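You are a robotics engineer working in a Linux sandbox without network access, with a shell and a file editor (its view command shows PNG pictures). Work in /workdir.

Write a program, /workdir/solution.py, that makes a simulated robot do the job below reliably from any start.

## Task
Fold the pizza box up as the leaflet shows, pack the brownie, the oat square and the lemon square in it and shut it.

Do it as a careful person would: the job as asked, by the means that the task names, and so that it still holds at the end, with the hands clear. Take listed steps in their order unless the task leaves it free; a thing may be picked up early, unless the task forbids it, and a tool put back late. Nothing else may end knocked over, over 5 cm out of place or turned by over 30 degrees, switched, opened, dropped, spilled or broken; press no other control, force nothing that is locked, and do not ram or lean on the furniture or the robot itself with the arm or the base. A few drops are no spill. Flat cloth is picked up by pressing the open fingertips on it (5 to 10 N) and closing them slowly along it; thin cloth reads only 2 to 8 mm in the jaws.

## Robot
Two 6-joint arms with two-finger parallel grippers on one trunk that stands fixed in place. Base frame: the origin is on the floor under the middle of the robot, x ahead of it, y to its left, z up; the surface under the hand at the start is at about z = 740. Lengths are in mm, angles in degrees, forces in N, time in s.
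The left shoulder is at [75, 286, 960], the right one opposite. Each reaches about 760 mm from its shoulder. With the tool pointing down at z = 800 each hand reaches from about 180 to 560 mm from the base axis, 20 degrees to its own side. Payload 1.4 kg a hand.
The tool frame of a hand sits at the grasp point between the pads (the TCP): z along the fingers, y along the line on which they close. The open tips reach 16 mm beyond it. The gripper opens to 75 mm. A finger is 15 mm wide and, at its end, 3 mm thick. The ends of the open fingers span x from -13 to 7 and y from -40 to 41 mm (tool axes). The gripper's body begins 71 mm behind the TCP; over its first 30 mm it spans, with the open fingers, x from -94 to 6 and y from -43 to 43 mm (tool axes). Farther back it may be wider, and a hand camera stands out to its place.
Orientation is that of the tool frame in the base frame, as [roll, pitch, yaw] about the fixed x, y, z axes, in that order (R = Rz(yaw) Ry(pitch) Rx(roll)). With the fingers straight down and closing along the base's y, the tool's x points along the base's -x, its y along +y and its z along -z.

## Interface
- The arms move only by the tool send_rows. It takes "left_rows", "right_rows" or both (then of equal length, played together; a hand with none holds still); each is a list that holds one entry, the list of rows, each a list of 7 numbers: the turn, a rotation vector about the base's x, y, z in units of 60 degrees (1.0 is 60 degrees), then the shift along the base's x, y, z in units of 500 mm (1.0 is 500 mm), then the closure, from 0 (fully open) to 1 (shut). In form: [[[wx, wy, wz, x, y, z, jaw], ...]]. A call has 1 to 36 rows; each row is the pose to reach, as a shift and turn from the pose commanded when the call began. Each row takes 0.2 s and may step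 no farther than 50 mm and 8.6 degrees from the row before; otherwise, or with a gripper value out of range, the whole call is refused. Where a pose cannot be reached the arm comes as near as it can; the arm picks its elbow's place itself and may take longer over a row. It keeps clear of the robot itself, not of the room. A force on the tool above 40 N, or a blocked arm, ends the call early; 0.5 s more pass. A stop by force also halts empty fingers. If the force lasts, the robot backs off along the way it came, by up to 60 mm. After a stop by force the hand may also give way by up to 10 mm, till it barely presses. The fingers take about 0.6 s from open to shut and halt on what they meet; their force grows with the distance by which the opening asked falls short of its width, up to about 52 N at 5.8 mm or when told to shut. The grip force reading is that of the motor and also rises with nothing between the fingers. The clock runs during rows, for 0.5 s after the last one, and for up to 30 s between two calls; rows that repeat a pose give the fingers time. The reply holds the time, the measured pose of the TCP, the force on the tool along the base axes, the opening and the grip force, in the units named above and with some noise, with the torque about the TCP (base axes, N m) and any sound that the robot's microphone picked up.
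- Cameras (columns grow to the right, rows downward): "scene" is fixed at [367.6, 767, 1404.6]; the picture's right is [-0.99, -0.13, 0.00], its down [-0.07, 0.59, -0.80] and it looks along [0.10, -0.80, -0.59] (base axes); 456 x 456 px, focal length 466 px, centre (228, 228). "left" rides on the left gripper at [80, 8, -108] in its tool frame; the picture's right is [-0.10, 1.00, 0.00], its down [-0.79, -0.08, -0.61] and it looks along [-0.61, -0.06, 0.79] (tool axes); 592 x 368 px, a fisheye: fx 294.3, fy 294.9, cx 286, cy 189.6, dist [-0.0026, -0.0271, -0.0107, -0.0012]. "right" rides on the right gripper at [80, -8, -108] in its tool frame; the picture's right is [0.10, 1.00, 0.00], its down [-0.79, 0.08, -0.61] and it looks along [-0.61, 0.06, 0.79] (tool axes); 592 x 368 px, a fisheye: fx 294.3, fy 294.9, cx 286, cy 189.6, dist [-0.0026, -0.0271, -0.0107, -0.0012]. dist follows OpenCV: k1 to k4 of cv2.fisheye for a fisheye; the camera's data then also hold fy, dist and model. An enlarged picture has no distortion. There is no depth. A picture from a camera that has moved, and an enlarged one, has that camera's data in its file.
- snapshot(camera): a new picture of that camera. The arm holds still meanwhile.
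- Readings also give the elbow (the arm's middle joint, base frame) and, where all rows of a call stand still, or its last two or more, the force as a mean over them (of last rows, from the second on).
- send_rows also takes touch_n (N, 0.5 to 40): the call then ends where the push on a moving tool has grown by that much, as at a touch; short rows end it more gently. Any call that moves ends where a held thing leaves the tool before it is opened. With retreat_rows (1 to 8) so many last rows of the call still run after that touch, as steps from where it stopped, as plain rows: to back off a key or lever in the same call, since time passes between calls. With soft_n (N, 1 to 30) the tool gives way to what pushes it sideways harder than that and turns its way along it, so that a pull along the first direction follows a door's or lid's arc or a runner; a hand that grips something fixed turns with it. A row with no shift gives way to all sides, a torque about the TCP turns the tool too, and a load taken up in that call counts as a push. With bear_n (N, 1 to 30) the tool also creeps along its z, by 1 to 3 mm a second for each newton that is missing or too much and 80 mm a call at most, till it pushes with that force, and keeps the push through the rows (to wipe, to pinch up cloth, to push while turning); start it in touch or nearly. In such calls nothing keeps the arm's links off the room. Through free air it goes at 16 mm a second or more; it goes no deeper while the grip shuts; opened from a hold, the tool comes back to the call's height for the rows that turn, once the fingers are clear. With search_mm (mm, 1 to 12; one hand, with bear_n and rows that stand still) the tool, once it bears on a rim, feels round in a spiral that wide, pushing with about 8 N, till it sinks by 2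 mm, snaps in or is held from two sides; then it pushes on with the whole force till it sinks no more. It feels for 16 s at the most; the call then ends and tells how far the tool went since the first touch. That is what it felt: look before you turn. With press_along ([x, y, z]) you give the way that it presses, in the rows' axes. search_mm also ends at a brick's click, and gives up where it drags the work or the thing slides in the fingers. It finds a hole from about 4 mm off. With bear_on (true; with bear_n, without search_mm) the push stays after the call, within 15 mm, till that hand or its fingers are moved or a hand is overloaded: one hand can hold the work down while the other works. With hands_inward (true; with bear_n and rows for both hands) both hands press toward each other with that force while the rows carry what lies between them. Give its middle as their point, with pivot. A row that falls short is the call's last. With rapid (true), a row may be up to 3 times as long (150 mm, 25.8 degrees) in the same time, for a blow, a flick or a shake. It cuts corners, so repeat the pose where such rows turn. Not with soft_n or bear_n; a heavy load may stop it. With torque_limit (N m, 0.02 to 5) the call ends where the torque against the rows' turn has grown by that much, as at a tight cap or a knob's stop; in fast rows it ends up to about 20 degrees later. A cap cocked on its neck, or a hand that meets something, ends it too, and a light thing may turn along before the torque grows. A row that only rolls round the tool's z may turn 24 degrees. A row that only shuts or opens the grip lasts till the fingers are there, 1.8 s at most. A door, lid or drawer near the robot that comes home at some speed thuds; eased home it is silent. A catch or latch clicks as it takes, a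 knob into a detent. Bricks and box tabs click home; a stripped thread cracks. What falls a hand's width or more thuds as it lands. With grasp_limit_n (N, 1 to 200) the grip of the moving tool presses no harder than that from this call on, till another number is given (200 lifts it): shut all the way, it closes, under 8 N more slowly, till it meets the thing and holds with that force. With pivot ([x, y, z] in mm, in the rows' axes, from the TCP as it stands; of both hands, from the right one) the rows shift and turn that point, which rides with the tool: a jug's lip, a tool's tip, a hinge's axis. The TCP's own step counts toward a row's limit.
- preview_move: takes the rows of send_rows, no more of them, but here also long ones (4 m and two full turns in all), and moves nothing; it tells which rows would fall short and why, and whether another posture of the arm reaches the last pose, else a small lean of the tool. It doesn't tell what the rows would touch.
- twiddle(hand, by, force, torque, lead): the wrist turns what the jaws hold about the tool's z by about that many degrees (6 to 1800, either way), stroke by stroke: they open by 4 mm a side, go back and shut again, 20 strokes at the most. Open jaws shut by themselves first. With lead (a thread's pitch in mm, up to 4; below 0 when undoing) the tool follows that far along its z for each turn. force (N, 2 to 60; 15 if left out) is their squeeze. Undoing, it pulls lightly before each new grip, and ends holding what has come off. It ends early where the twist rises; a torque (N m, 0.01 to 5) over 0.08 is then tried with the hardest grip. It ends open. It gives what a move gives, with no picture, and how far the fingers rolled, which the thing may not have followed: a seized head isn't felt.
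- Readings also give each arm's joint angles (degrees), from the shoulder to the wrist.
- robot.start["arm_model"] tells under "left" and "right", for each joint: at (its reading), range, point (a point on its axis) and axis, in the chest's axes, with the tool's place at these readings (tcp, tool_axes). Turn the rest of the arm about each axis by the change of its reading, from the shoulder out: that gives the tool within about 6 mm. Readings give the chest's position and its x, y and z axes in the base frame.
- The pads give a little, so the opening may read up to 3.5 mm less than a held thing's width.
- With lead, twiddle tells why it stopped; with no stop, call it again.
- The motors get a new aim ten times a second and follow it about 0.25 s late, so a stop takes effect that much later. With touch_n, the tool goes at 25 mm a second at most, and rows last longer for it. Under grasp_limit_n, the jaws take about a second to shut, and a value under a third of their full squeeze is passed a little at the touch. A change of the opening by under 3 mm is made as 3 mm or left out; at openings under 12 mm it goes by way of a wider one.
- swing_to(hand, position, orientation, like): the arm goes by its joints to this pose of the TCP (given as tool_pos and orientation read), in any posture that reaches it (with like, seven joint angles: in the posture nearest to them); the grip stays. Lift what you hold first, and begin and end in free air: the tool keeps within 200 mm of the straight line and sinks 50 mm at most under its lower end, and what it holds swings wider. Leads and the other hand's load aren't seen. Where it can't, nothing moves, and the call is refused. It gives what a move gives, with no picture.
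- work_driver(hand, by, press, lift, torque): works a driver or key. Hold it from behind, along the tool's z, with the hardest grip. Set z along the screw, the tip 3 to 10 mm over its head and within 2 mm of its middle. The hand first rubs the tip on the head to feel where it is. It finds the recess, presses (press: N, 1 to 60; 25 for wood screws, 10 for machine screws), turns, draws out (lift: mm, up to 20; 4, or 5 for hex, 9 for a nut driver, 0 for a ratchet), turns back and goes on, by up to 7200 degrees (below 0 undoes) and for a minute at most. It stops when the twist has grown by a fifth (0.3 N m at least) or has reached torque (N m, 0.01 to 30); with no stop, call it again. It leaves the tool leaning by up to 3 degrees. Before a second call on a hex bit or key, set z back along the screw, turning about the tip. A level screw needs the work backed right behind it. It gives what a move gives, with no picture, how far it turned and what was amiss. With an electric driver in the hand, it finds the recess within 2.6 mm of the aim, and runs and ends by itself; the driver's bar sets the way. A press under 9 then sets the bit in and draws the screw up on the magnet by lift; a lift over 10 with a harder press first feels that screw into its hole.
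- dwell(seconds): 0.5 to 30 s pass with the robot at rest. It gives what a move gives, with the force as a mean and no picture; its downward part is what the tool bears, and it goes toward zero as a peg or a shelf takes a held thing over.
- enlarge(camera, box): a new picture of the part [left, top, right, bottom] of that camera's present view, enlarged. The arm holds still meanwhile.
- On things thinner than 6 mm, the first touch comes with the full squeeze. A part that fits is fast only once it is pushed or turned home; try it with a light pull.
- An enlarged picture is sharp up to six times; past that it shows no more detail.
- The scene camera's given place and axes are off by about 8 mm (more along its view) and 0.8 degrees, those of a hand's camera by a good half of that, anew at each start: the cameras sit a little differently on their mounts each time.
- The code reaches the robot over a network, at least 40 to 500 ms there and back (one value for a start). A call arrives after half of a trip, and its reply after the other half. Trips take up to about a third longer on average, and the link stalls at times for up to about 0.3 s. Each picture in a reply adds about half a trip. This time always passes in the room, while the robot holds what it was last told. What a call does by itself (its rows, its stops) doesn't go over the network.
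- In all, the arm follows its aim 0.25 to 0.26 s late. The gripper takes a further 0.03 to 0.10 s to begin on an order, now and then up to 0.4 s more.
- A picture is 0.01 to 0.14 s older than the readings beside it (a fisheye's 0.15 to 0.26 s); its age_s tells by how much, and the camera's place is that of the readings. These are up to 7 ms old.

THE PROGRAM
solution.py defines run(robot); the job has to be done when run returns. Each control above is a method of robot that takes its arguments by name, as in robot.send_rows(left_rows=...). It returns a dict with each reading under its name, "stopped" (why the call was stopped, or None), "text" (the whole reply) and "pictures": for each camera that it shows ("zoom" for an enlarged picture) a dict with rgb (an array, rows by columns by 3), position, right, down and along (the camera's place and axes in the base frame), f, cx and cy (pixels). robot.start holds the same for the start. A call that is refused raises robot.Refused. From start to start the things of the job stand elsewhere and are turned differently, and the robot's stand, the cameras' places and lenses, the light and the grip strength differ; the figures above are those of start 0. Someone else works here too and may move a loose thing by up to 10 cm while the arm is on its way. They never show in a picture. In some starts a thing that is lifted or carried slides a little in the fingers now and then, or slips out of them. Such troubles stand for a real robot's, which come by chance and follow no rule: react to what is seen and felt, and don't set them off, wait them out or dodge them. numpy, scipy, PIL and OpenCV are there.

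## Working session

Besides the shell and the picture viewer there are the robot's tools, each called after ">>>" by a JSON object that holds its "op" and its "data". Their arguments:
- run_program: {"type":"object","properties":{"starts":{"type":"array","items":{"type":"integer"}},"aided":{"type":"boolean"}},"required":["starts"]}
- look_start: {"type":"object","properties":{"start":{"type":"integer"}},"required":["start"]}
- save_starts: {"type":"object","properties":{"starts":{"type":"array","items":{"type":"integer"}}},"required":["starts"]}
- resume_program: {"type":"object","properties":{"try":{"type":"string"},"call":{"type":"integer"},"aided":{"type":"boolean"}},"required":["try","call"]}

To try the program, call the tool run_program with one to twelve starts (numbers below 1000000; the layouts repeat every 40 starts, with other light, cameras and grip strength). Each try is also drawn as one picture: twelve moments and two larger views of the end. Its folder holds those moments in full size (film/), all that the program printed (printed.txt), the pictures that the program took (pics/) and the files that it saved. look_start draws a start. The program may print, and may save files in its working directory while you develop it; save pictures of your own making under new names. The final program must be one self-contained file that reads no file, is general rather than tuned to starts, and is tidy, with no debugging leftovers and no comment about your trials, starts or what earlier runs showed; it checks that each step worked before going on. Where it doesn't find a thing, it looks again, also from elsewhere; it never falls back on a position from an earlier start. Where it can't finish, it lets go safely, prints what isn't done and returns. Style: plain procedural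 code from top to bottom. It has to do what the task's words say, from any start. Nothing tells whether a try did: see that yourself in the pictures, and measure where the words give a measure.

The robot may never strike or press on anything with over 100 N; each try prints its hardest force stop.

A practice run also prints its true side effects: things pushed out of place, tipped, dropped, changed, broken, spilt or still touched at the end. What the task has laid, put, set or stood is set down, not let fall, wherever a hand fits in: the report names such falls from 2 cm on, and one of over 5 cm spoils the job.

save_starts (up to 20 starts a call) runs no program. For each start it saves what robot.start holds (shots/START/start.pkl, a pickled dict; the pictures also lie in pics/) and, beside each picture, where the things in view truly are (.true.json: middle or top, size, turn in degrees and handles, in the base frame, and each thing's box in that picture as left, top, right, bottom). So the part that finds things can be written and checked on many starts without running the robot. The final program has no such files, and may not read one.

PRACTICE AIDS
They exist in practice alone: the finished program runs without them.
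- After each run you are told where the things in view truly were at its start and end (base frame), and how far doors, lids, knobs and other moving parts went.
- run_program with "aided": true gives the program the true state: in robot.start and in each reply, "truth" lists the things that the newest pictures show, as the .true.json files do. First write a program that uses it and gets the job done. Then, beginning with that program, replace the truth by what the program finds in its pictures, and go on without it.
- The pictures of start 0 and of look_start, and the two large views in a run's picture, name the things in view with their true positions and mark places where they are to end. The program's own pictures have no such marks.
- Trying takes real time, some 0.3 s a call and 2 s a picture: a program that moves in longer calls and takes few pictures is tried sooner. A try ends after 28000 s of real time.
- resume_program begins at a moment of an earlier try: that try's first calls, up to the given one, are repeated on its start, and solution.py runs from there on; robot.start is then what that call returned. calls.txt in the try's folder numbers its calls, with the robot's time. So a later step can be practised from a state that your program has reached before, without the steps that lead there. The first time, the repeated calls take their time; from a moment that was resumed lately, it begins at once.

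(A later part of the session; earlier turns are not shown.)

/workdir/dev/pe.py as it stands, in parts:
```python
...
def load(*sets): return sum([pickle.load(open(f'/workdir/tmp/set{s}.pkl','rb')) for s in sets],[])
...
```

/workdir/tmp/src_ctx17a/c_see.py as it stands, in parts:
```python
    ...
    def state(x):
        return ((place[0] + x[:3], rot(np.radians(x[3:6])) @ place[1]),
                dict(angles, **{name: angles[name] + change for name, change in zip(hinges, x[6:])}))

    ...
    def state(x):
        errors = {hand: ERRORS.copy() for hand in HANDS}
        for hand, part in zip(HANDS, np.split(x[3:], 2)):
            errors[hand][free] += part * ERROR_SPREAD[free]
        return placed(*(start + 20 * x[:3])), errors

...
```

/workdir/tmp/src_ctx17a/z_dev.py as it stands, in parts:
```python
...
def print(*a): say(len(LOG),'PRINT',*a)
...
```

```bash
cd /workdir && cat src/c_see.py src/d_look.py
```

```text
# ---------------------------------------------------------------- seeing the box

def borders(outline):
    """Outward normals and offsets of the sides of a convex outline."""
    P = np.array(outline, float)
    sides = np.roll(P, -1, 0) - P
    normals = sides[:, ::-1] * [1, -1] / norm(sides)[:, None]
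    normals *= np.sign(((P - P.mean(0)) * normals).sum(1))[:, None]
    return normals, (normals * P).sum(1)


BORDERS = {name: borders(panel[3]) for name, panel in PANELS.items()}


def outside(name, P):
    return (P[..., :2] @ BORDERS[name][0].T - BORDERS[name][1]).max(-1)


def rim(name):
    """Points round a panel: x, y, the way out and the kind of edge (0 crease, 1 cut, 2 slot)."""
    P, rows = np.array(PANELS[name][3], float), []
    for a, b, out in zip(P, np.roll(P, -1, 0), BORDERS[name][0]):
        for p in np.linspace(a, b, int(norm(b - a) / 5) + 2)[1:-1]:
            if not (p[1] < -178 and 21 < abs(p[0]) < 62):
                rows.append([*p, *out, min(outside(other, p + out) for other in PANELS) > 0])
    if name == 'floor':
        rows += [[s * x, y, 0, out, 2] for s in SIDE for x in range(27, 57, 5) for y, out in ((-72.1, -1), (-76.6, 1))]
    return np.array(rows, float)


RIMS = {name: rim(name) for name in PANELS}


def descendants(names):
    found = list(names)
    for name, panel in PANELS.items():
        if panel[0] in found and name not in found:
            found.append(name)
    return found


def colours(picture):
    """The smoothed picture, and the logarithms of red over green, blue over green and green."""
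    rgb = cv2.GaussianBlur(picture['rgb'].astype('f4'), (0, 0), 0.8) + 6
    L = np.log(cv2.GaussianBlur(rgb, (0, 0), 0.9))
    return rgb, L - L[..., 1:2] * np.array([1, 0, 1], 'f4')


def table_colour(picture):
    """How a camera sees the table, which is the greenest thing in a picture of it."""
    tint = colours(picture)[1].reshape(-1, 3)
    tint = tint[(tint[:, 1] > 3.6) & (abs(tint[:, 0] - tint[:, 2]) < 0.6)]
    grey = tint[:, 0] + tint[:, 2]
    return np.median(tint[grey < np.percentile(grey, 6) + 0.08], 0)


def view_of(hand, picture):
    """A hand camera's picture, balanced on the green of the table, with the state of the arms."""
    (rgb, tint), balance, q = colours(picture), S['balance'][hand], read_joints(hand)
    red, light, blue = np.moveaxis(tint - balance, 2, 0)
    (p, R), glare = forward(hand, q, AS_READ), rgb[..., 0] > 248
    U, _, V = np.linalg.svd(np.array([picture['right'], picture['down'], picture['along']]).T)
    return dict(hand=hand, lens={k: picture[k] for k in ('f', 'fy', 'cx', 'cy', 'dist')},
                mount=((picture['position'] - p) @ R, R.T @ U @ V), q=q, lag=S[hand]['sent'] - q, tau=weight_torques(hand, q),
                arms=np.array([balls(h, true_joints(h), opening(h)) for h in (hand, OTHER[hand])]),
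                warmth=(rgb[..., 0] * np.exp(-balance[0]) - 0.85 * rgb[..., 1]) * np.exp(-balance[1]),
                shade=np.log(rgb[..., 0]), tint=np.dstack([red, blue, light]),
                table=((red + blue < 0.09) & (abs(red - blue) < 0.4) & (red < 0.17) & (light > -1.4) & ~glare).astype('f4'),
                card=(((red > 0.22) | glare) & (blue < -0.04)).astype('f4'))


def camera(view, errors=None):
    """Where the camera truly was, and its axes."""
    hand, (c, C) = view['hand'], view['mount']
    errors = S['errors'][hand] if errors is None else errors
    p, R = forward(hand, view['q'] + misreading(hand, view['q'], view['lag'], errors, view['tau']), errors)
    return p + R @ (c + errors[4, :3]), R @ rot(np.radians(errors[4, 3:])) @ C


def project(lens, eye, P):
    d = (P - eye[0]) @ eye[1]
    r = np.hypot(d[..., 0], d[..., 1]) + 1e-9
    t = np.minimum(np.arctan2(r, d[..., 2]), 1.3)
    scale = t * np.polyval([*lens['dist'][::-1], 1], t * t) / r
    return d[..., :2] * scale[..., None] * [lens['f'], lens['fy']] + [lens['cx'] - 0.5, lens['cy'] - 0.5]


def sample(image, U):
    return map_coordinates(image, [U[..., 1], U[..., 0]], order=1, mode='nearest')


def in_picture(U):
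    return (abs(U[..., 1] - 184) < 179) & (np.hypot(U[..., 0] - 286, U[..., 1] - 190) < 280)


def behind_chest(eye, P):
    at = np.clip((857 - P[..., 2]) / np.maximum(eye[..., 2] - P[..., 2], 1), 0, 1)
    return np.minimum(P[..., 0], P[..., 0] + at * (eye[..., 0] - P[..., 0])) < 163


def behind_arms(arms, eye, P):
    """Which points the robot hides from the eye."""
    C, radii = arms.reshape(-1, 3) - eye, np.tile(RADII, len(arms)) + 4
    C, radii = C[norm(C) > 62], radii[norm(C) > 62]
    far = norm(P - eye)[:, None]
    along = (P - eye) / far @ C.T
    hit = ((C * C).sum(1) - along ** 2 < radii ** 2) & (along > 0) & (along < far + radii)
    return hit.any(1) | behind_chest(eye, P)


def card_ahead(frames, eye, P, margin):
    """How far before each point its line of sight first meets a panel (very negative: it meets none)."""
    first = np.full(len(P), -1e4)
    for name, (R, t) in frames.items():
        a, d = (eye - t) @ R, (P - eye) @ R
        s = (1.5 - a[2]) / (d[:, 2] + 1e-9)
        hit = (s > 0) & (outside(name, a + s[:, None] * d) < margin)
        first = np.where(hit, np.maximum(first, (1 - s) * norm(d)), first)
    return first


def edges(view, eye, place, angles, names):
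    """The edges of some panels that the camera can see, and where they should be in its picture."""
    frames, spot, parts = panel_frames(angles), (eye[0] - place[0]) @ place[1], []
    for name in names:
        (R, t), E = frames[name], RIMS[name]
        local = (spot - t) @ R
        face, out = np.sign(local[2] - 1.5), np.c_[E[:, 2:4], np.zeros(len(E))]
        blunt = (E[:, 4] == 1) & (((local[:2] - E[:, :2]) * E[:, 2:4]).sum(1) > 0) & (R[2, 2] < 0.8)
        flat = np.c_[E[:, :2], np.where(blunt, 1.5, 1.5 + 1.5 * face)]
        across = np.cross(np.cross(UP, out), flat - local)
        across *= (np.sign((across * (out - 0.15 * face * UP)).sum(1)) / (norm(across) + 1e-9))[:, None]
        parts.append((np.full(len(E), list(PANELS).index(name)), flat, E[:, 4], flat @ R.T + t, across @ R.T, blunt))
    panel, flat, kind, P, across, blunt = (np.concatenate(column) for column in zip(*parts))
    world = P @ place[1].T + place[0]
    U = project(view['lens'], eye, world)
    normal = project(view['lens'], eye, world + across @ place[1].T) - U
    drop = -card_ahead(frames, spot, P + 5 * across, 0)
    skyline = (drop > 9e3) | (kind == 2)
    seen = (in_picture(U) & ~behind_arms(view['arms'], eye[0], world) & (skyline | blunt | (drop > 14))
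            & (card_ahead(frames, spot, P - 0.5 * across, 2) < np.where(kind == 2, 5, 16)))
    below = P + (P - spot) * (3 - P[:, 2:]) / (P[:, 2:] - spot[2])
    found = dict(panel=panel, flat=flat, kind=kind, U=U, normal=normal / (norm(normal)[:, None] + 1e-9), skyline=skyline,
                 blunt=blunt, at_slot=(abs(abs(below[:, 0]) - 41.5) < 21) & (abs(below[:, 1] + 74.3) < 6))
    return {key: value[seen] for key, value in found.items()}


def profiles(image, E, steps):
    return sample(image, E['U'][:, None] + E['normal'][:, None] * steps[:, None])


def snap(view, E, reach):
    """Keep the edge points where the card ends within so many pixels, and move them there."""
    steps = np.arange(-reach - 1.25, reach + 1.3, 0.25)
    v, beyond = profiles(view['warmth'], E, steps), profiles(view['card'], E, steps[5:-5] + 3.5) * (E['kind'][:, None] < 2)
    drop = (v[:, :-10] - v[:, 10:]) / (v[:, :-10] + v[:, 10:] + 0.5)
    k = ((v[:, :-10] - v[:, 10:]) * (drop > 0.06) * (1 - 0.85 * beyond) * (1 - 0.3 * abs(steps[5:-5]) / reach)).argmax(1)
    good = E['skyline'] & (k > 0) & (k < drop.shape[1] - 1)
    moved = dict(E, U=E['U'] + E['normal'] * steps[5:-5][k][:, None])
    return {key: value[good] for key, value in moved.items()}


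def misfit(view, eye, place, frames, E):
    R, t = (np.array(column)[E['panel']] for column in zip(*frames.values()))
    U = project(view['lens'], eye, (times(R, E['flat']) + t) @ place[1].T + place[0])
    return ((U - E['U']) * E['normal']).sum(1)


def fit(view, place, angles, names, hinges=(), slack=1, reaches=(14, 7, 4, 2.5, 2.5), shift=30):
    """Bring the box, and some of its hinges, onto its skyline in a picture. Also gives the edge points that agree."""
    eye, x = camera(view), np.zeros(6 + len(hinges))
    spread = np.r_[shift, shift, slack, 0.15 * slack, 0.15 * slack, shift / 4, [5] * len(hinges)]

    def state(x):
        return ((place[0] + x[:3], rot(np.radians(x[3:6])) @ place[1]),
                dict(angles, **{name: angles[name] + change for name, change in zip(hinges, x[6:])}))

    def residuals(x):
        moved, bent = state(x)
        d = misfit(view, eye, moved, panel_frames(bent), E) / scale
        return np.r_[d / np.sqrt(1 + d * d / 2) * np.where(E['kind'] > 0, 0.5, 0.25), x / spread]

    for reach in reaches:
        expected = edges(view, eye, *state(x), names)
        E, scale = snap(view, expected, reach), reach / 3.5
        x = least_squares(residuals, x, x_scale=spread, max_nfev=8).x
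    place, angles = state(x)
    close = abs(misfit(view, eye, place, panel_frames(angles), E)) < 1.3
    return place, angles, {key: value[close] for key, value in E.items()}, close.sum() / (expected['skyline'].sum() + 20)


def search(views, place, angles, names, far, turned):
    """The pose near `place` at which the box best covers the card in the pictures and leaves the table free."""
    frames = panel_frames(angles)
    inner = card_points(angles, [name for name in PANELS if name not in names])[::11]
    ring = np.mgrid[-170:171:16, -230:370:16, 0:1].reshape(3, -1).T.astype(float)
    gap = cKDTree(card_points(angles)[:, :2]).query(ring[:, :2])[0]
    ring, parts = ring[(gap > 8) & (gap < 40)], []
    for view in views:
        eye = camera(view)
        free = ring[card_ahead(frames, (eye[0] - place[0]) @ place[1], ring, 5) < -9e3]
        vote = view['card'] - view['table']
        parts += [(view['lens'], eye, inner, vote), (view['lens'], eye, free, -vote)]
    best = spot_of(place)
    for step, spin, steps, spins in ((18, 6, int(far / 18), int(turned / 6)), (6, 2, 2, 2)):
        tries = best + np.mgrid[-steps:steps + 1, -steps:steps + 1, -spins:spins + 1].reshape(3, -1).T * [step, step, spin]
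        R, score = inverse(turn(UP, tries[:, 2])), 0
        for lens, eye, P, vote in parts:
            U = project(lens, eye, P @ R + np.c_[tries[:, :2], np.full(len(tries), TABLE)][:, None])
            column, row = np.clip(U[..., 0], 0, 591).astype(int), np.clip(U[..., 1], 0, 367).astype(int)
            score = score + (vote[row, column] * in_picture(U)).sum(1)
        best = tries[score.argmax()]
    return placed(*best)


def backdrop(view, angles, names):
    """The points of the table, in the box frame, that no other panels hide, and how much each looks like card rather than table."""
    eye, P = camera(view), np.mgrid[-300:301:7, -300:440:7, 0:1].reshape(3, -1).T
    U, others = project(view['lens'], eye, from_box(P)), {n: f for n, f in panel_frames(angles).items() if n not in names}
    free = in_picture(U) & (card_ahead(others, to_box(eye[0]), P, 2) < -9e3)
    return P[free], sample(0.1 * view['card'] - 0.3 * view['table'], U[free])


def evidence(view, angles, names, ground):
    """How well the picture bears out some panels at these angles: they cover card, end against the table or stand out from card."""
    eye, steps, (P, votes) = camera(view), np.arange(-3, 3.1, 1.5), ground
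    E = edges(view, eye, S['place'], angles, names)
    warmth, jump = profiles(view['warmth'], E, steps), abs(np.diff(profiles(view['shade'], E, steps))).max(1)
    inner, outer = warmth[:, :2].mean(1), warmth[:, -2:].mean(1)
    ends = np.clip(np.maximum((inner - outer) / (inner + 0.1) / 0.45, jump / 0.6), 0, 1) - 0.6
    marks = (np.clip((jump - 0.025) / np.where(E['blunt'], 0.13, 0.06), 0, 1) - 0.42) * np.where(E['blunt'], 1, 0.7) * ~E['at_slot']
    crowd = np.exp(-norm(E['U'][:, None] - E['U']) ** 2 / 18).sum(1)
    own = {name: frame for name, frame in panel_frames(angles).items() if name in names}
    return (np.where(E['skyline'], ends, marks) / crowd).sum() + votes[card_ahead(own, to_box(eye[0]), P, 0) > -9e3].sum()


def settle(view, choices):
    """Choose how the hinges stand, with the box at its supposed place, and fit it all to the picture."""
    angles = dict(S['angles'])
    for options in choices:
        names = descendants(options[0])
        ground = backdrop(view, angles, names)
        angles.update(max(options, key=lambda option: evidence(view, dict(angles, **option), names, ground)))
    if angles['inner wall'] == LATCHED['inner wall']:
        angles.update(LATCHED)
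    hinges = [name for name, panel in PANELS.items() if angles[name] != LATCHED.get(name)
              and (angles[name] > 12 or angles.get(panel[0], 0) > 60)]
    place, angles, _, quality = fit(view, S['place'], angles, PANELS, hinges, 1, (4, 2.5, 2.5))
    return quality, placed(*spot_of(place)), angles


def locate(view, choices=()):
    """Find the box in a picture: how surely, its place and its angles. Each choice lists ways in which hinges may stand."""
    doubtful = descendants([name for options in choices for name in options[0]])
    known, before, results = [name for name in PANELS if name not in doubtful], S['place'], []
    for far, names in product((False, True), (known, PANELS)[:1 + bool(doubtful)]):
        start = search([view], before, S['angles'], names, 130, 36) if far else before
        S['place'] = fit(view, start, S['angles'], names)[0]
        results.append(settle(view, choices))
        if results[-1][0] > 0.7:
            break
    S['place'] = before
    return best_of(results)


def calibrate(views):
    """Fit the arms' errors and the blank's pose to the edge points found in pictures of the flat blank."""
    frames, start = panel_frames({}), spot_of(S['place'])
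    free = ERROR_SPREAD > 0

    def state(x):
        errors = {hand: ERRORS.copy() for hand in HANDS}
        for hand, part in zip(HANDS, np.split(x[3:], 2)):
            errors[hand][free] += part * ERROR_SPREAD[free]
        return placed(*(start + 20 * x[:3])), errors

    def residuals(x):
        place, errors = state(x)
        d = [misfit(view, camera(view, errors[view['hand']]), place, frames, view['edges']) for view in views]
        astray = [(forward(hand, Q_USUAL + misreading(hand, Q_USUAL, errors=errors[hand]), errors[hand])[0]
                   - forward(hand, Q_USUAL, AS_READ)[0]) / 4 for hand in HANDS]
        return np.concatenate([x] + astray + [v * np.sqrt(16 / len(v) / (1 + np.mean(v * v) / 9) ** 0.5) for v in d])

    return state(least_squares(residuals, np.zeros(3 + 2 * free.sum()), max_nfev=12).x)


# ---------------------------------------------------------------- looking round

LEANS = np.array([turn(UP, a) @ turn(Y_AXIS, lean) @ turn(UP, spin - a) @ DOWN for lean in (0, 15, 28, 40, 50)
                  for a in (range(0, 360, 30) if lean else [0]) for spin in range(0, 360, 30)])
GAZE = np.array([-0.37, 0, 0.929])  # in the tool frame: the middle of what the camera sees past the fingers
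GRID = np.dstack([*(np.mgrid[:MAP_SHAPE[0], :MAP_SHAPE[1]] * CELL + MAP_CORNER[:, None, None]), np.full(MAP_SHAPE, TABLE)])


def snapshot(hand):
    return view_of(hand, call('snapshot', camera=hand)['pictures'][hand])


def viewpoints(hand, target, distance, points):
    """Safe poses that aim the camera at a target: joint angles, the camera's direction from there and which points it sees."""
    lens, (c, C) = S['cameras'][hand]
    eye = target - distance * LEANS @ GAZE
    Q, margin = backward(hand, eye - LEANS @ c, LEANS)
    R, eye, Q = LEANS[margin > 5], eye[margin > 5], Q[margin > 5]
    B = balls(hand, Q, 75)
    safe = np.min([room(B), off_card(B), off_body(hand, aimed_balls(hand, Q, 75)), apart(B, arm_now(OTHER[hand])) - 12], 0) > 18
    R, eye, Q = R[safe], eye[safe, None], Q[safe]
    U = project(lens, (eye, R @ C), points)
    across, row = abs(U[..., 0] - 286), U[..., 1]
    free = (row < 145) | ((across < 55) & (row < 265)) | (across > row - 60)
    return Q, -R @ GAZE, in_picture(U) & free & ~behind_chest(eye, points)


def go_and_see(hand, q):
    p, R = forward(hand, q)
    travel(hand, pose(p + R @ TIP, R, 75), wait=2)
    return snapshot(hand)


def rim_points(names):
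    frames = panel_frames(S['angles'])
    return from_box(np.vstack([np.c_[RIMS[name][::2, :2], 0 * RIMS[name][::2, 0]] @ frames[name][0].T + frames[name][1]
                               for name in names]))


def slanted(slant, bearings=range(0, 360, 30)):
    """Directions so far off the upright."""
    return turn(UP, bearings) @ [sind(slant), 0, cosd(slant)]


def off_by(directions, wanted):
    return np.degrees(np.arccos(np.minimum(directions @ np.transpose(wanted), 1))).min(1)


def look(choices=(), directions=(UP,)):
    """Find the box anew, best from one of these directions in its frame; from elsewhere too, if the picture is not clear."""
    names, tried = descendants([name for options in choices for name in options[0]]) or ['floor'], []
    hand = min(HANDS, key=lambda hand: norm(fingertips(hand) - S['place'][0]))
    for n in range(8):
        hand = OTHER[hand] if n in (2, 4, 6) else hand
        attempt(park, OTHER[hand])
        wanted = rim_points(names)
        points, target = np.vstack([wanted, rim_points(PANELS)]), (wanted.min(0) + wanted.max(0)) / 2
        Q, origins, seen = (np.concatenate(part) for part in zip(
            *[viewpoints(hand, target, distance + 25 * n, points) for distance in (250, 310)]))
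        if not len(Q):
            continue
        score = (seen[:, :len(wanted)].mean(1) + 0.6 * seen[:, len(wanted):].mean(1)
                 - 0.014 * off_by(origins @ S['place'][1], directions) - 0.12 * abs(Q - S[hand]['aim']).max(1)
                 - sum(norm(Q - q) < 0.6 for q in tried))
        tried.append(Q[score.argmax()])
        try:
            quality, place, angles = locate(go_and_see(hand, tried[-1]), choices)
        except Setback:
            recover()
            continue
        if quality > 0.5:
            moved = norm(place[0] - S['place'][0]) > 45
            S['place'], S['angles'] = place, angles
            if not moved:
                return
    raise Unfinished('the box cannot be seen')


def glance(hand):
    """Check from where the hand is that the box still lies where it did. An alarm is raised once for each place."""
    place, _, agreeing, quality = fit(snapshot(hand), S['place'], S['angles'], PANELS, reaches=(6, 3, 2.5), shift=2)
    if quality < 0.25 and len(agreeing['U']) / max(quality, 1e-3) > 70 and norm(S['place'][0] - S['alarm']) > 7:
        S['alarm'] = S['place'][0]
        raise Setback('the box has moved')
    if quality > 0.5:
        S['place'] = placed(*spot_of(place))


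def approach(hand, waypoint):
    travel(hand, on_box([waypoint])[0], wait=1)
    glance(hand)


def distances(taken):
    return cv2.distanceTransform((~taken).astype('u1'), cv2.DIST_L2, 5) * CELL


def under_box(margin):
    return cKDTree(from_box(card_points(S['angles']))[:, :2]).query(
        GRID[..., :2], distance_upper_bound=margin)[0] < margin


def map_table(views):
    """Map the table's front edge and what stands on it: low to the right of the box, higher to the left and behind."""
    seen, green, P = np.zeros(MAP_SHAPE), np.zeros(MAP_SHAPE), GRID.reshape(-1, 3)
    for view in views:
        eye = camera(view)
        U = project(view['lens'], eye, P)
        visible = in_picture(U) & (norm(P - eye[0]) < 750)
        visible[visible] = ~behind_arms(view['arms'], eye[0], P[visible])
        seen += visible.reshape(MAP_SHAPE)
        green += (visible & (sample(view['table'] * (view['tint'][..., 2] > -0.6), U) > 0.7)).reshape(MAP_SHAPE)
    green = binary_opening(green > 0.4 * seen, np.ones((4, 4)))
    x, y = GRID[..., 0], GRID[..., 1] - S['place'][0][1]
    columns = green.any(0) & (abs(y[0]) < 420)
    S['edge'] = np.percentile(x[green.argmax(0), 0][columns], 30)
    taken = binary_opening(~green & ~under_box(11) & (x > S['edge'] + 25), np.ones((4, 4)))
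    S['things'] = [(distances(taken), 772), (distances(taken & (y > 0)), 845),
                   (distances(taken & (y > 60) & (x > S['edge'] + 390)), 940), (distances(taken & (x > S['edge'] + 520)), 1000)]


def survey_poses(hand, dice):
    """Poses, as unlike each other as can be, from which the camera sees much of the flat blank."""
    points, options = rim_points(PANELS), []
    for _ in range(8):
        target = from_box([dice.uniform(-60, 60) - 25 * SIGN[hand], dice.uniform(-70, 230), 0])
        Q, origins, seen = viewpoints(hand, target, dice.uniform(230, 330), points)
        options.append(Q[(seen.mean(1) > 0.5) & (off_by(origins, [UP]) < 48)])
    options, chosen, route = np.vstack(options), [S[hand]['aim']], [S[hand]['aim']]
    for _ in range(10):
        chosen.append(options[norm((options[:, None] - chosen) * [2, 2, 2, 1, 1.3, 0.8]).min(1).argmax()])
    chosen = chosen[1:]
    while chosen:
        route.append(chosen.pop(int(abs(np.array(chosen) - route[-1]).max(1).argmin())))
    return route[1:]


def match_blank(view, far, slack):
    place = search([view], S['place'], S['angles'], PANELS, far, 0.4 * far) if far else S['place']
    _, _, view['edges'], view['quality'] = fit(view, place, S['angles'], PANELS, slack=slack, reaches=(20, 12, 7, 4, 2.5))


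def survey():
    """Find the flat blank, calibrate both arms on pictures of it and map the table."""
    pictures = S['robot'].start['pictures']
    S['balance'] = {hand: table_colour(pictures[hand]) for hand in HANDS}
    views = [view_of(hand, pictures[hand]) for hand in HANDS]
    S['cameras'] = {view['hand']: (view['lens'], view['mount']) for view in views}
    dice = np.random.default_rng(0)
    for _ in range(3):
        S['place'] = search(views[-4:], S['place'], S['angles'], PANELS, 200, 60)
        unknown = ~under_box(45)
        S['things'] = [(distances(unknown & (GRID[..., 1] < S['place'][0][1])), 790),
                       (distances(unknown & (GRID[..., 1] > S['place'][0][1])), 850),
                       (distances(unknown & (GRID[..., 0] > np.where(GRID[..., 1] > S['place'][0][1], 520, 660))), 1000)]
        views = []
        for hand in HANDS:
            attempt(park, OTHER[hand])
            for q in survey_poses(hand, dice):
                attempt(lambda: views.append(go_and_see(hand, q)))
        attempt(lambda: views.append(go_and_see('right', backward('right', np.array([370, -200, 985]), DOWN)[0])))
        for far, slack in ((54, 20), (0, 5)):
            for view in views:
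                match_blank(view, far, slack)
            good = [view for view in views if view['quality'] > 0.55]
            S['place'], S['errors'] = calibrate(good)
        sound = [view['hand'] for view in good if np.std(misfit(
            view, camera(view), S['place'], panel_frames({}), view['edges'])) < 2.5]
        if min(sound.count(hand) for hand in HANDS) >= 8:
            for hand in HANDS:
                S[hand]['aim'] = true_joints(hand)
            map_table(views)
            return
        S['errors'] = {hand: ERRORS for hand in HANDS}
    raise Unfinished('the flat box cannot be found')
```

```bash
cd /workdir && cat dev/dry.py && cat src/z_dev.py && cat tmp/main.py && cat dev/mk.sh && cat dev/ed.py
```

```text
#!/usr/bin/env python3
# dry run of the whole job on layouts with an ideal robot: dry.py [-v] [first-last steps] layouts...
import os,sys,glob,pickle,time,traceback
os.environ['OMP_NUM_THREADS']=os.environ['OPENBLAS_NUM_THREADS']='1'
exec(''.join(open(f).read() for f in sorted(glob.glob('/workdir/src/[a-y]_*.py'))))
LAY=pickle.load(open('/workdir/tmp/lay.pkl','rb'));args=sys.argv[1:];V='-v' in args;args=[a for a in args if a!='-v']
fm=lambda v:','.join(f'{x:.0f}' for x in v)
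def wrap(name):
    def deco(f):
        old=globals()[name];globals()[name]=lambda *a,**k:f(old,*a,**k)
    return deco
OUT=[];T=[0];TAG=['']
def say(x): OUT.append(x)
def send(jobs,**k):
    for h,rows in jobs.items(): S[h].update(sent=rows[-1,:6],w=rows[-1,6]);T[0]+=(1+.2*len(rows))/len(jobs)
def true_joints(h): return S[h]['aim']
def fingertips(h): p,R=forward(h,S[h]['aim']);return p+R@TIP
def bend_strip(h,arc): arc and work(h,arc)
def pushing(h): return np.zeros(3)
def opening(h): return dict(tip_tray=2.5,roll_over=9,sweep_lid=9,holding_cake=41,drag=2.5,ratchet=38).get(sys._getframe(1).f_code.co_name,S[h]['w'])
@wrap('follow')
def _(old,jobs,*a,**k):
    for h,(Q,W,push) in jobs.items():
        B=balls(h,Q,np.array(W,float));a_=apart(B,arm_now(OTHER[h])).min();r=min(room(B).min(),off_body(h,aimed_balls(h,Q,np.array(W,float),push)).min())
        who=[f.name for f in traceback.extract_stack()[2:] if f.name not in('_','<lambda>','attempt','move','work','move_hands')][-2:]
        if a_<12 or r<-7*("pack_cake" in who): say(f"?{'.'.join(who)}:{h[0]} room{r:.0f} apart{a_:.0f}")
    old(jobs,*a,**k)
def snapshot(h): T[0]+=1
def locate(v,choices): return np.float64(1),S['place'],{k:np.float64(a) for k,a in S['angles'].items()}
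def glance(h): pass
def print(*a): say('!'+' '.join(map(str,a))+'@'+','.join(f'{f.name}:{f.lineno}' for f in traceback.extract_tb(a[-1].__traceback__)[1:-1]) if isinstance(a[-1],Exception) else str(a))
def recover(): pass
def swing_true(h): pass
@wrap('ratchet')
def _(old,h,g,*a): old(h,g,*a);S['angles'][TAG[0]]=44 if 'wing' not in TAG[0] else 10 if a[0]<5 else 55
@wrap('stroke')
def _(old,h,g,a,b,*c): old(h,g,a,b,*c);S["angles"][TAG[0]]=.6*(b-16.5)
@wrap('sweep_ear')
def _(old,sx,sy,*a): old(sx,sy,*a);S['angles'][ear_name(sx,sy)]=87
@wrap('tip_tray')
def _(old,*a): old(*a);S['angles']['front wall']=15
@wrap('roll_over')
def _(old,*a): old(*a);S["angles"].update(LATCHED);S['clicks']+=2;S["clicks"]+=2
@wrap('drag')
def _(old,t): old(t);say('drag>'+fm(spot_of(S['place'])))
@wrap('arrange')
def _(old,ideal,planner,*a):
    if a and isinstance(a[0],str): TAG[0]=a[0]
    sc=[]
    def pl(*a):
        p=planner(*a);sc.append(p[0]);return p
    try: p=old(ideal,pl,*a)
    except Unfinished: say(f'{planner.__name__} best {max(sc):.0f} of {len(sc)}');raise
    sc.append(max(sc) if len(sc)>=60 else sc[-1])
    if V or len(sc)>5 or sc[-1]<10: say(f"{planner.__name__[5:]}{'' if not a or isinstance(a[0],tuple) else a}:{p[0][0] if isinstance(p[0],str) else 'b'}{sc[-1]:.0f}/n{len(sc)}")
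    return p
@wrap('press_lid')
def _(old,h,n,p): say('' if n else '?nonudge');old(h,n,p)
@wrap('swing_lid')
def _(old,*a): old(*a);S['angles'].update({'back wall':87,'lid':71})
def cakes_in(v,m,r,h):
    C=sorted([(np.array([*L[n]['centre'][:2],771.]),L[n]['yaw']) for n in('brownie','oat square','lemon square')],key=lambda c:norm(c[0]-S['place'][0]))
    return [(from_box([*p,22]),0) for p in S['packed']] if r==110 else C[len(S['packed']):]
def world():
    b=L['pizza box'];S['place']=placed(*b['centre'][:2],b['yaw']);x,y=GRID[...,0],GRID[...,1]
    if 'carbon cartridge' in L: c=np.array(L['carbon cartridge']['centre'][:2])
    else:
        n,k=[(n,k) for n,k in(('mineral cartridge',85),('sediment cartridge',170)) if n in L][0];c=np.array(L[n]['centre'][:2])-[k,0]
    S['edge']=e=c[0]-164;C=np.array([L[n]['centre'][:2] for n in('brownie','oat square','lemon square')]);u=np.linalg.svd(C-C.mean(0))[2][0];d=GRID[...,:2]-C.mean(0)
    board=(abs(d@u)<138)&(abs(d@[-u[1],u[0]])<58);cart=np.min([np.hypot(x-c[0]-k,y-c[1]) for k in(0,85,170)],0)<21
    tall=((x>e+560)&(y<c[1]-290))|((x>e+390)&(abs(y-c[1])<50))
    S['things']=[(distances(board|cart|tall),772),(distances(cart|tall),845),(distances(tall),940),(distances(tall&(x>e+520)),1000)]
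first,last=map(int,args.pop(0).split('-')) if '-' in args[0] else (1,9)
for s in map(int,args):
    L=LAY[s];st=pickle.load(open(f'/workdir/shots/{s}/start.pkl','rb'));OUT.clear();T[0]=0;t0=time.process_time()
    class Rb: Refused=KeyError
    S.clear();S.update(robot=Rb,reply=st,errors={h:ERRORS for h in HANDS},margin=6,clicks=0,angles={n:0 for n in PANELS})
    for h in HANDS: take_over(h,75)
    S['balance']={h:table_colour(st['pictures'][h]) for h in HANDS};S['cameras']={h:(v['lens'],v['mount']) for h in HANDS for v in[view_of(h,st['pictures'][h])]};world();say(f"[{s}] {fm(spot_of(S['place']))} e{S['edge']:.0f}")
    if first>1: S['angles'].update({'left side':84,'right side':84})
    if first>2: S['angles'].update({n:87 for n in PANELS if 'ear' in n})
    if first>3: S['angles'].update(LATCHED)
    if first>4: S['angles'].update({'lid flap':93,'left lid wing':55,'right lid wing':55})
    if first>5: S['angles'].update({'back wall':36,'lid':11})
    try:
        for n,(name,step) in enumerate(STEPS):
            if first<=n<=last: say(f'|{n}');step()
    except Unfinished as e: say('UNFINISHED '+str(e))
    except Exception: say(traceback.format_exc()[-250:])
    sys.stdout.write(' '.join(OUT)+f' t{T[0]:.0f} cpu{time.process_time()-t0:.0f}\n');sys.stdout.flush()


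# ---- dev only
import pickle,time,traceback
np.set_printoptions(precision=1,suppress=True,linewidth=170)
TMAX=9999;LOG=[];OUT=[];TRUTH={};RESUME=None;FIX=True;SEEN={};VIEWS=[];FIRST=0;LAST=99;NOW=[0];MARK=[]
def say(*a):
    OUT.append(' '.join(str(x) for x in a));open('out.txt','a').write(OUT[-1]+'\n')
def print(*a): say(len(LOG),'PRINT',*a)
def note(r):
    TRUTH.update({t['name'].replace('pizza box ',''):t for t in r.get('truth',[])})
class Spy:
    def __init__(s,r): s.r=r;s.start=r.start;s.Refused=r.Refused
    def __getattr__(s,n):
        def f(**k):
            if LOG and LOG[-1][2] is None: LOG[-1][2]=state()
            r=getattr(s.r,n)(**k);q=dict(r)
            if r.get('pictures'): q['pictures']={c:dict(p,rgb=cv2.imencode('.png',p['rgb'])[1]) for c,p in r['pictures'].items()}
            LOG.append([n,q,None]);note(r)
            lines=[l for l in r['text'].split('\n') if l and not l.startswith(('left_','right_','chest','time','left joints','right joints','stops so'))]
            if n in('send_rows','swing_to') and lines: say('!!',len(LOG),' '.join(lines)[:170])
            return r
        return f
def state(): return dict({k:(type(v)(v) if isinstance(v,(dict,list)) else v) for k,v in S.items() if k not in('robot','things','reply')},step=NOW[0])
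def true_angles(): return {n:t['now'] for n,t in TRUTH.items() if 'now' in t}
def ab(n): return ''.join(w[0] for w in n.split())
def tr():
    b=TRUTH.get('pizza box')
    if not b: return ''
    return f"{b['centre'][0]:.0f},{b['centre'][1]:.0f},{b['yaw']:.0f}"+(f" t{b['tilt']:.0f} " if b.get('tilt') else ' ')+' '.join(ab(n)+f"{a:.0f}" for n,a in sorted(true_angles().items()) if (abs(a-SEEN.get(n,0))>1.5) and not SEEN.update({n:a}))
fm=lambda v:','.join(f'{x:.0f}' for x in v)
def rep(tag,*hs):
    t=''
    for h in hs:
        p,R=forward(h,true_joints(h));g,GR=forward(h,S[h]['aim']);off=S[h]['off'];BR=S['place'][1]
        t+=f" {h[0]} {fm(to_box(g+GR@off))} e{fm((p+R@off-g-GR@off)@BR)} F{fm(pushing(h)@BR)} w{opening(h):.1f}"
    say(len(LOG),str(tag)+t,'|',tr())
def true_spot():
    b=TRUTH['pizza box'];return np.array([*b['centre'][:2],b['yaw']])+S.get('gauge',0)
def wrap(name):
    def deco(f):
        old=globals()[name];globals()[name]=lambda *a,**k:f(old,*a,**k)
    return deco
@wrap('follow')
def _(old,*a,**k):
    if LOG: LOG[-1][2]=state()
    old(*a,**k)
@wrap('move_hands')
def _(old,ways,*a,**k):
    old(ways,*a,**k);rep('  .',*ways)
@wrap('snapshot')
def _(old,hand):
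    v=old(hand);v['call']=len(LOG);return v
@wrap('locate')
def _(old,view,choices=()):
    VIEWS.append(dict(kind='locate',call=view['call'],state=state(),choices=choices,truth=dict(TRUTH)))
    q,place,angles=old(view,choices)
    if not TRUTH: say(len(LOG),'look',view['hand'][0],f'q{q:.2f}',fm(spot_of(place)),' '.join(f'{ab(n)}{angles[n]:.0f}' for o in choices for n in o[0]));return q,place,angles
    d=spot_of(place)-true_spot();T=true_angles();asked=[n for o in choices for n in o[0]]
    bad=norm(d[:2])>7 or abs(d[2])>3 or q<=.5 or any(abs(angles[n]-T.get(n,0))>(5 if n not in('wall top','inner wall') else 12) for n in asked)
    say(len(LOG),'look'+' BAD'*int(bad),view['hand'][0],f'q{q:.2f} d{fm(d)}',' '.join(f'{ab(n)}{angles[n]:.0f}/{T.get(n,0):.0f}' for n in PANELS if n in asked or abs(angles[n]-T.get(n,0))>5),'|',tr())
    if FIX:
        if bad: place,q=placed(*true_spot()),1
        angles={n:T.get(n,0) if bad or abs(a-T.get(n,0))>6 else a for n,a in angles.items()}
        if T.get('inner wall',0)>80 and T.get('wall top',0)>74 and T['front wall']>86: angles.update(LATCHED)
    return q,place,angles
@wrap('glance')
def _(old,hand):
    before=S['place'];st=None
    try: old(hand);verdict='ok'
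    except Setback as e:
        if 'moved' not in str(e): raise
        verdict='moved'
    VIEWS.append(dict(kind='glance',call=len(LOG),state=dict(state(),place=before),truth=dict(TRUTH)))
    if not TRUTH: 
        say(len(LOG),'glance',hand[0],verdict,fm(spot_of(S['place'])-spot_of(before)))
    else:
        d=spot_of(S['place'])-true_spot();say(len(LOG),'glance',hand[0],verdict,'before',fm(spot_of(before)-true_spot()),'after',fm(d))
        if FIX:
            if norm(spot_of(before)-true_spot())<14 and norm(d)>7: S['place']=before
            verdict='moved' if norm(spot_of(before)-true_spot())>14 else 'ok'
    if verdict=='moved': raise Setback('the box has moved')
@wrap('map_table')
def _(old,views):
    old(views)
    if TRUTH: S['gauge']=spot_of(S['place'])-true_spot()
    say(len(LOG),'survey',[int(100*v['quality']) for v in views],'gauge',S.get('gauge'),'edge',S['edge'],TRUTH.get('carbon cartridge',{}).get('centre',[0])[0]-164,fm(spot_of(S['place'])))
    cv2.imwrite('map.png',np.dstack([np.clip(d*4,0,255) for d,_ in S['things'][:3]]).astype('u1')[::-1,::-1])
@wrap('arrange')
def _(old,ideal,planner,*a):
    t=time.process_time();sc=[]
    def pl(*a):
        p=planner(*a);sc.append(p[0]);return p
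    if LOG: MARK.append(len(LOG))
    if S['reply']['time']>TMAX: raise Unfinished('dev time limit')
    say(len(LOG),'=>',planner.__name__,*[x for x in a if isinstance(x,(str,int))])
    p=old(ideal,pl,*a);say(len(LOG),'planned',p[0] if isinstance(p[0],str) else 'both',f'score {sc[-1]:.0f} n{len(sc)} cpu{time.process_time()-t:.0f} t{S["reply"]["time"]:.0f}',fm(spot_of(S['place'])));return p
@wrap('drag')
def _(old,target):
    say(len(LOG),'drag',fm(spot_of(S['place'])),'->',fm(target));old(target)
@wrap('cakes_in')
def _(old,views,middle,radius,heights):
    F=old(views,middle,radius,heights);VIEWS.append(dict(kind='cakes',calls=[v['call'] for v in views],args=(middle,radius,heights),state=state(),truth=dict(TRUTH)))
    say(len(LOG),'cakes',len(views),*[fm([*p,y]) for p,y in F],'| true',*[fm([*TRUTH[n]['centre'][:2],TRUTH[n]['foot_top_z'][1],TRUTH[n]['yaw']%90]) for n in CAKE_BLUES if n in TRUTH]);return F
GOON=()
def main():
    for n,(name,step) in enumerate(STEPS):
        if FIRST<=n<=LAST:
            NOW[0]=n;say(len(LOG),'=====',name,f'cpu{time.process_time():.0f}')
            try: step()
            except Unfinished as e:
                if n not in GOON or 'time limit' in str(e): raise
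                say(len(LOG),'Unfinished:',e);S['bad']=1
            dump()
            if n==4 and S.get('bad'): break
    recover()
    for hand in HANDS: attempt(park,hand)
def stamp(r): return (r['time'],tuple(r['left_tool_pos']),tuple(r['right_tool_pos'])) if 'time' in r else r.get('stamp') or tuple(np.r_[[np.r_[p['position'],p['along']] for p in r.get('pictures',{}).values()]].ravel().round(4))
def dump():
    pickle.dump([stamp(x[1]) for x in LOG],open('times.pkl','wb'))
    if LOG: LOG[-1][2]=state()
    pickle.dump(LOG,open('log.pkl','wb'));pickle.dump(VIEWS,open('views.pkl','wb'))
    pickle.dump({k:v for k,v in S.items() if k!='robot'},open('state.pkl','wb'))
def run(robot):
    global FIRST,RESUME
    open('out.txt','w').close()
    S.update(robot=Spy(robot), reply=robot.start, errors={hand: ERRORS for hand in HANDS}, things=[],clicks=0,margin=6,angles={name: 0 for name in PANELS}, place=placed(360, 130, -90),alarm=0)
    if robot.start.get('time',1)>0:
        import glob,os
        for d in sorted(glob.glob('/workdir/runs/*/times.pkl'))[::-1]:
            hit=[i+1 for i,k in enumerate(pickle.load(open(d,'rb'))) if k==stamp(robot.start)]
            if hit: RESUME=(d.split('/')[-2],hit[0]);break
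        say('resume',RESUME)
    if RESUME:
        d=f'/workdir/runs/{RESUME[0]}/';L=pickle.load(open(d+'log.pkl','rb'))[:RESUME[1]];S.update(pickle.load(open(d+'state.pkl','rb')))
        for t,r,st in L:
            LOG.append([t,dict({k:v for k,v in r.items() if k!='pictures'},stamp=stamp(r)),st]);note(r)
            if 'left_tool_pos' in r: S['reply']=r
        S.update(st);FIRST=FIRST or S.pop('step')
    else:
        note(robot.start)
        for hand in HANDS: take_over(hand,75)
    try: main()
    except Exception as e: say(traceback.format_exc()[-700:])
    finally: say(len(LOG),'end',f't{S["reply"]["time"]:.0f} cpu{time.process_time():.0f}',tr());dump()
LAST=7;TMAX=2200;GOON=(3,);FIX=False
#!/bin/bash
cd /workdir; cat src/[a-y]_*.py src/z_dev.py tmp/main.py > solution.py
def sub(f,a,b,n=1):
    s=open('/workdir/src/'+f).read(); assert s.count(a)>=1,(f,a); assert n==0 or s.count(a)==n,(f,a,s.count(a)); open('/workdir/src/'+f,'w').write(s.replace(a,b))
def cut(f,a,b,new):
    """replace from the start of a up to the start of b"""
    s=open('/workdir/src/'+f).read();i=s.index(a);j=s.index(b,i+1) if b else len(s);open('/workdir/src/'+f,'w').write(s[:i]+new+s[j:])
A,B,C,D,E,F,G,Z='a_arm.py b_box.py c_see.py d_look.py e_fold.py f_pack.py g_run.py z_dev.py'.split()
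```

```bash
cd /workdir && cat > tmp/t100.py <<'E'
import pickle,numpy as np,sys
LAY=pickle.load(open('tmp/lay.pkl','rb'))
for s in (93,97,99,62,70,83,80,88,60,73,79,65):
    st=pickle.load(open(f'runs/074_start{s}/state.pkl','rb'));L=LAY[s%40]
    d=st['things'][2][0];ii,jj=np.nonzero(d==0);x=ii*4;y=jj*4-700
    sp=[v for k,v in L.items() if 'spout' in k]
    if sp:
        c=sp[0]['centre'];m=(abs(y-c[1])<60)
        print(s,'edge',st['edge'],'spout',np.round(c),sp[0].get('size'),sp[0].get('yaw'),sp[0].get('foot_top_z'),'map x min',x[m].min() if m.any() else None,'y range near', (y[x<c[0]+60].min(),y[x<c[0]+60].max()) if (x<c[0]+60).any() else None)
    else: print(s,'no spout',st['edge'])
print(sorted({k for L in LAY.values() for k in L}) if isinstance(LAY,dict) else sorted({k for L in LAY for k in L}))
E
python3 tmp/t100.py
```

```text
93 no spout 164.0
97 no spout 164.0
99 no spout 164.0
62 no spout 180.0
70 no spout 164.0
83 no spout 180.0
80 no spout 280.0
88 no spout 232.0
60 no spout 228.0
73 no spout 232.0
79 no spout 184.0
65 no spout 180.0
['blue tray', 'brownie', 'carbon cartridge', 'lemon square', 'mineral cartridge', 'oat square', 'pizza box', 'pizza box back wall', 'pizza box front wall', 'pizza box inner wall', 'pizza box inside', 'pizza box left back ear', 'pizza box left front ear', 'pizza box left lid wing', 'pizza box left side', 'pizza box lid', 'pizza box right back ear', 'pizza box right front ear', 'pizza box right lid wing', 'pizza box right side', 'pizza box wall top', 'serving board', 'soap dispenser', 'sponge rack', 'tidy base']
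```

View /workdir/shots/19/pics/000_scene.png

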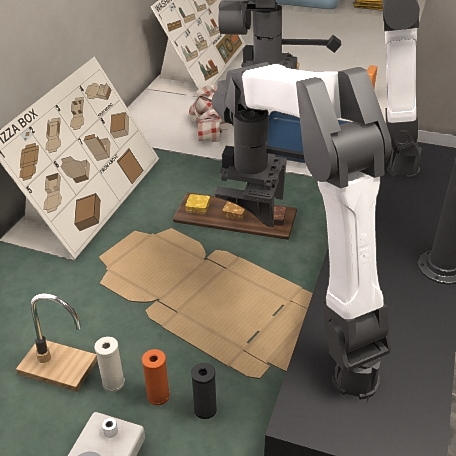

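```bash
cd /workdir && cat > tmp/t100.py <<'E'
import pickle,numpy as np,sys,cv2
LAY=pickle.load(open('tmp/lay.pkl','rb'));ims=[]
for s in (93,97,99,62,70,83,80,88,60,73,79,65):
    st=pickle.load(open(f'runs/074_start{s}/state.pkl','rb'));L=LAY[s%40]
    d=st['things'][2][0];ii,jj=np.nonzero(d==0);x=ii*4;y=jj*4-700
    c=L.get('carbon cartridge',L.get('mineral cartridge'))['centre'];e=c[0]-(164 if 'carbon cartridge' in L else 249)
    m=(abs(y-c[1])<60)
    print(s,'edge',st['edge'],'true',round(e),'cart y',round(c[1]),'map x min',x[m].min() if m.any() else None,'rel true',round(x[m].min()-e) if m.any() else None)
    im=np.dstack([(dd==0)*255 for dd,_ in st['things'][:3]]).astype('u1')
    for k in (0,85,170): cv2.circle(im,(int((c[1]+700)/4),int((e+164+k)/4)),5,(0,0,255),1)
    ims.append(im[25:200,100:330][::-1,::-1])
cv2.imwrite('tmp/maps.png',np.vstack([np.hstack(ims[i:i+4]) for i in (0,4,8)]))
E
python3 tmp/t100.py; grep -i -n "spout" runs/074_start99/*.txt | head -5 | cut -c1-300
```

```text
93 edge 164.0 true 125 cart y 345 map x min 556 rel true 431
97 edge 164.0 true 125 cart y 495 map x min 556 rel true 431
99 edge 164.0 true 125 cart y 345 map x min 556 rel true 431
62 edge 180.0 true 125 cart y 245 map x min 572 rel true 447
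70 edge 164.0 true 125 cart y 295 map x min 556 rel true 431
83 edge 180.0 true 175 cart y 395 map x min 572 rel true 397
80 edge 280.0 true 275 cart y 345 map x min 672 rel true 397
88 edge 232.0 true 225 cart y 395 map x min 624 rel true 399
60 edge 228.0 true 225 cart y 395 map x min 620 rel true 395
73 edge 232.0 true 225 cart y 395 map x min 624 rel true 399
79 edge 184.0 true 175 cart y 495 map x min 576 rel true 401
65 edge 180.0 true 175 cart y 345 map x min 572 rel true 397
```

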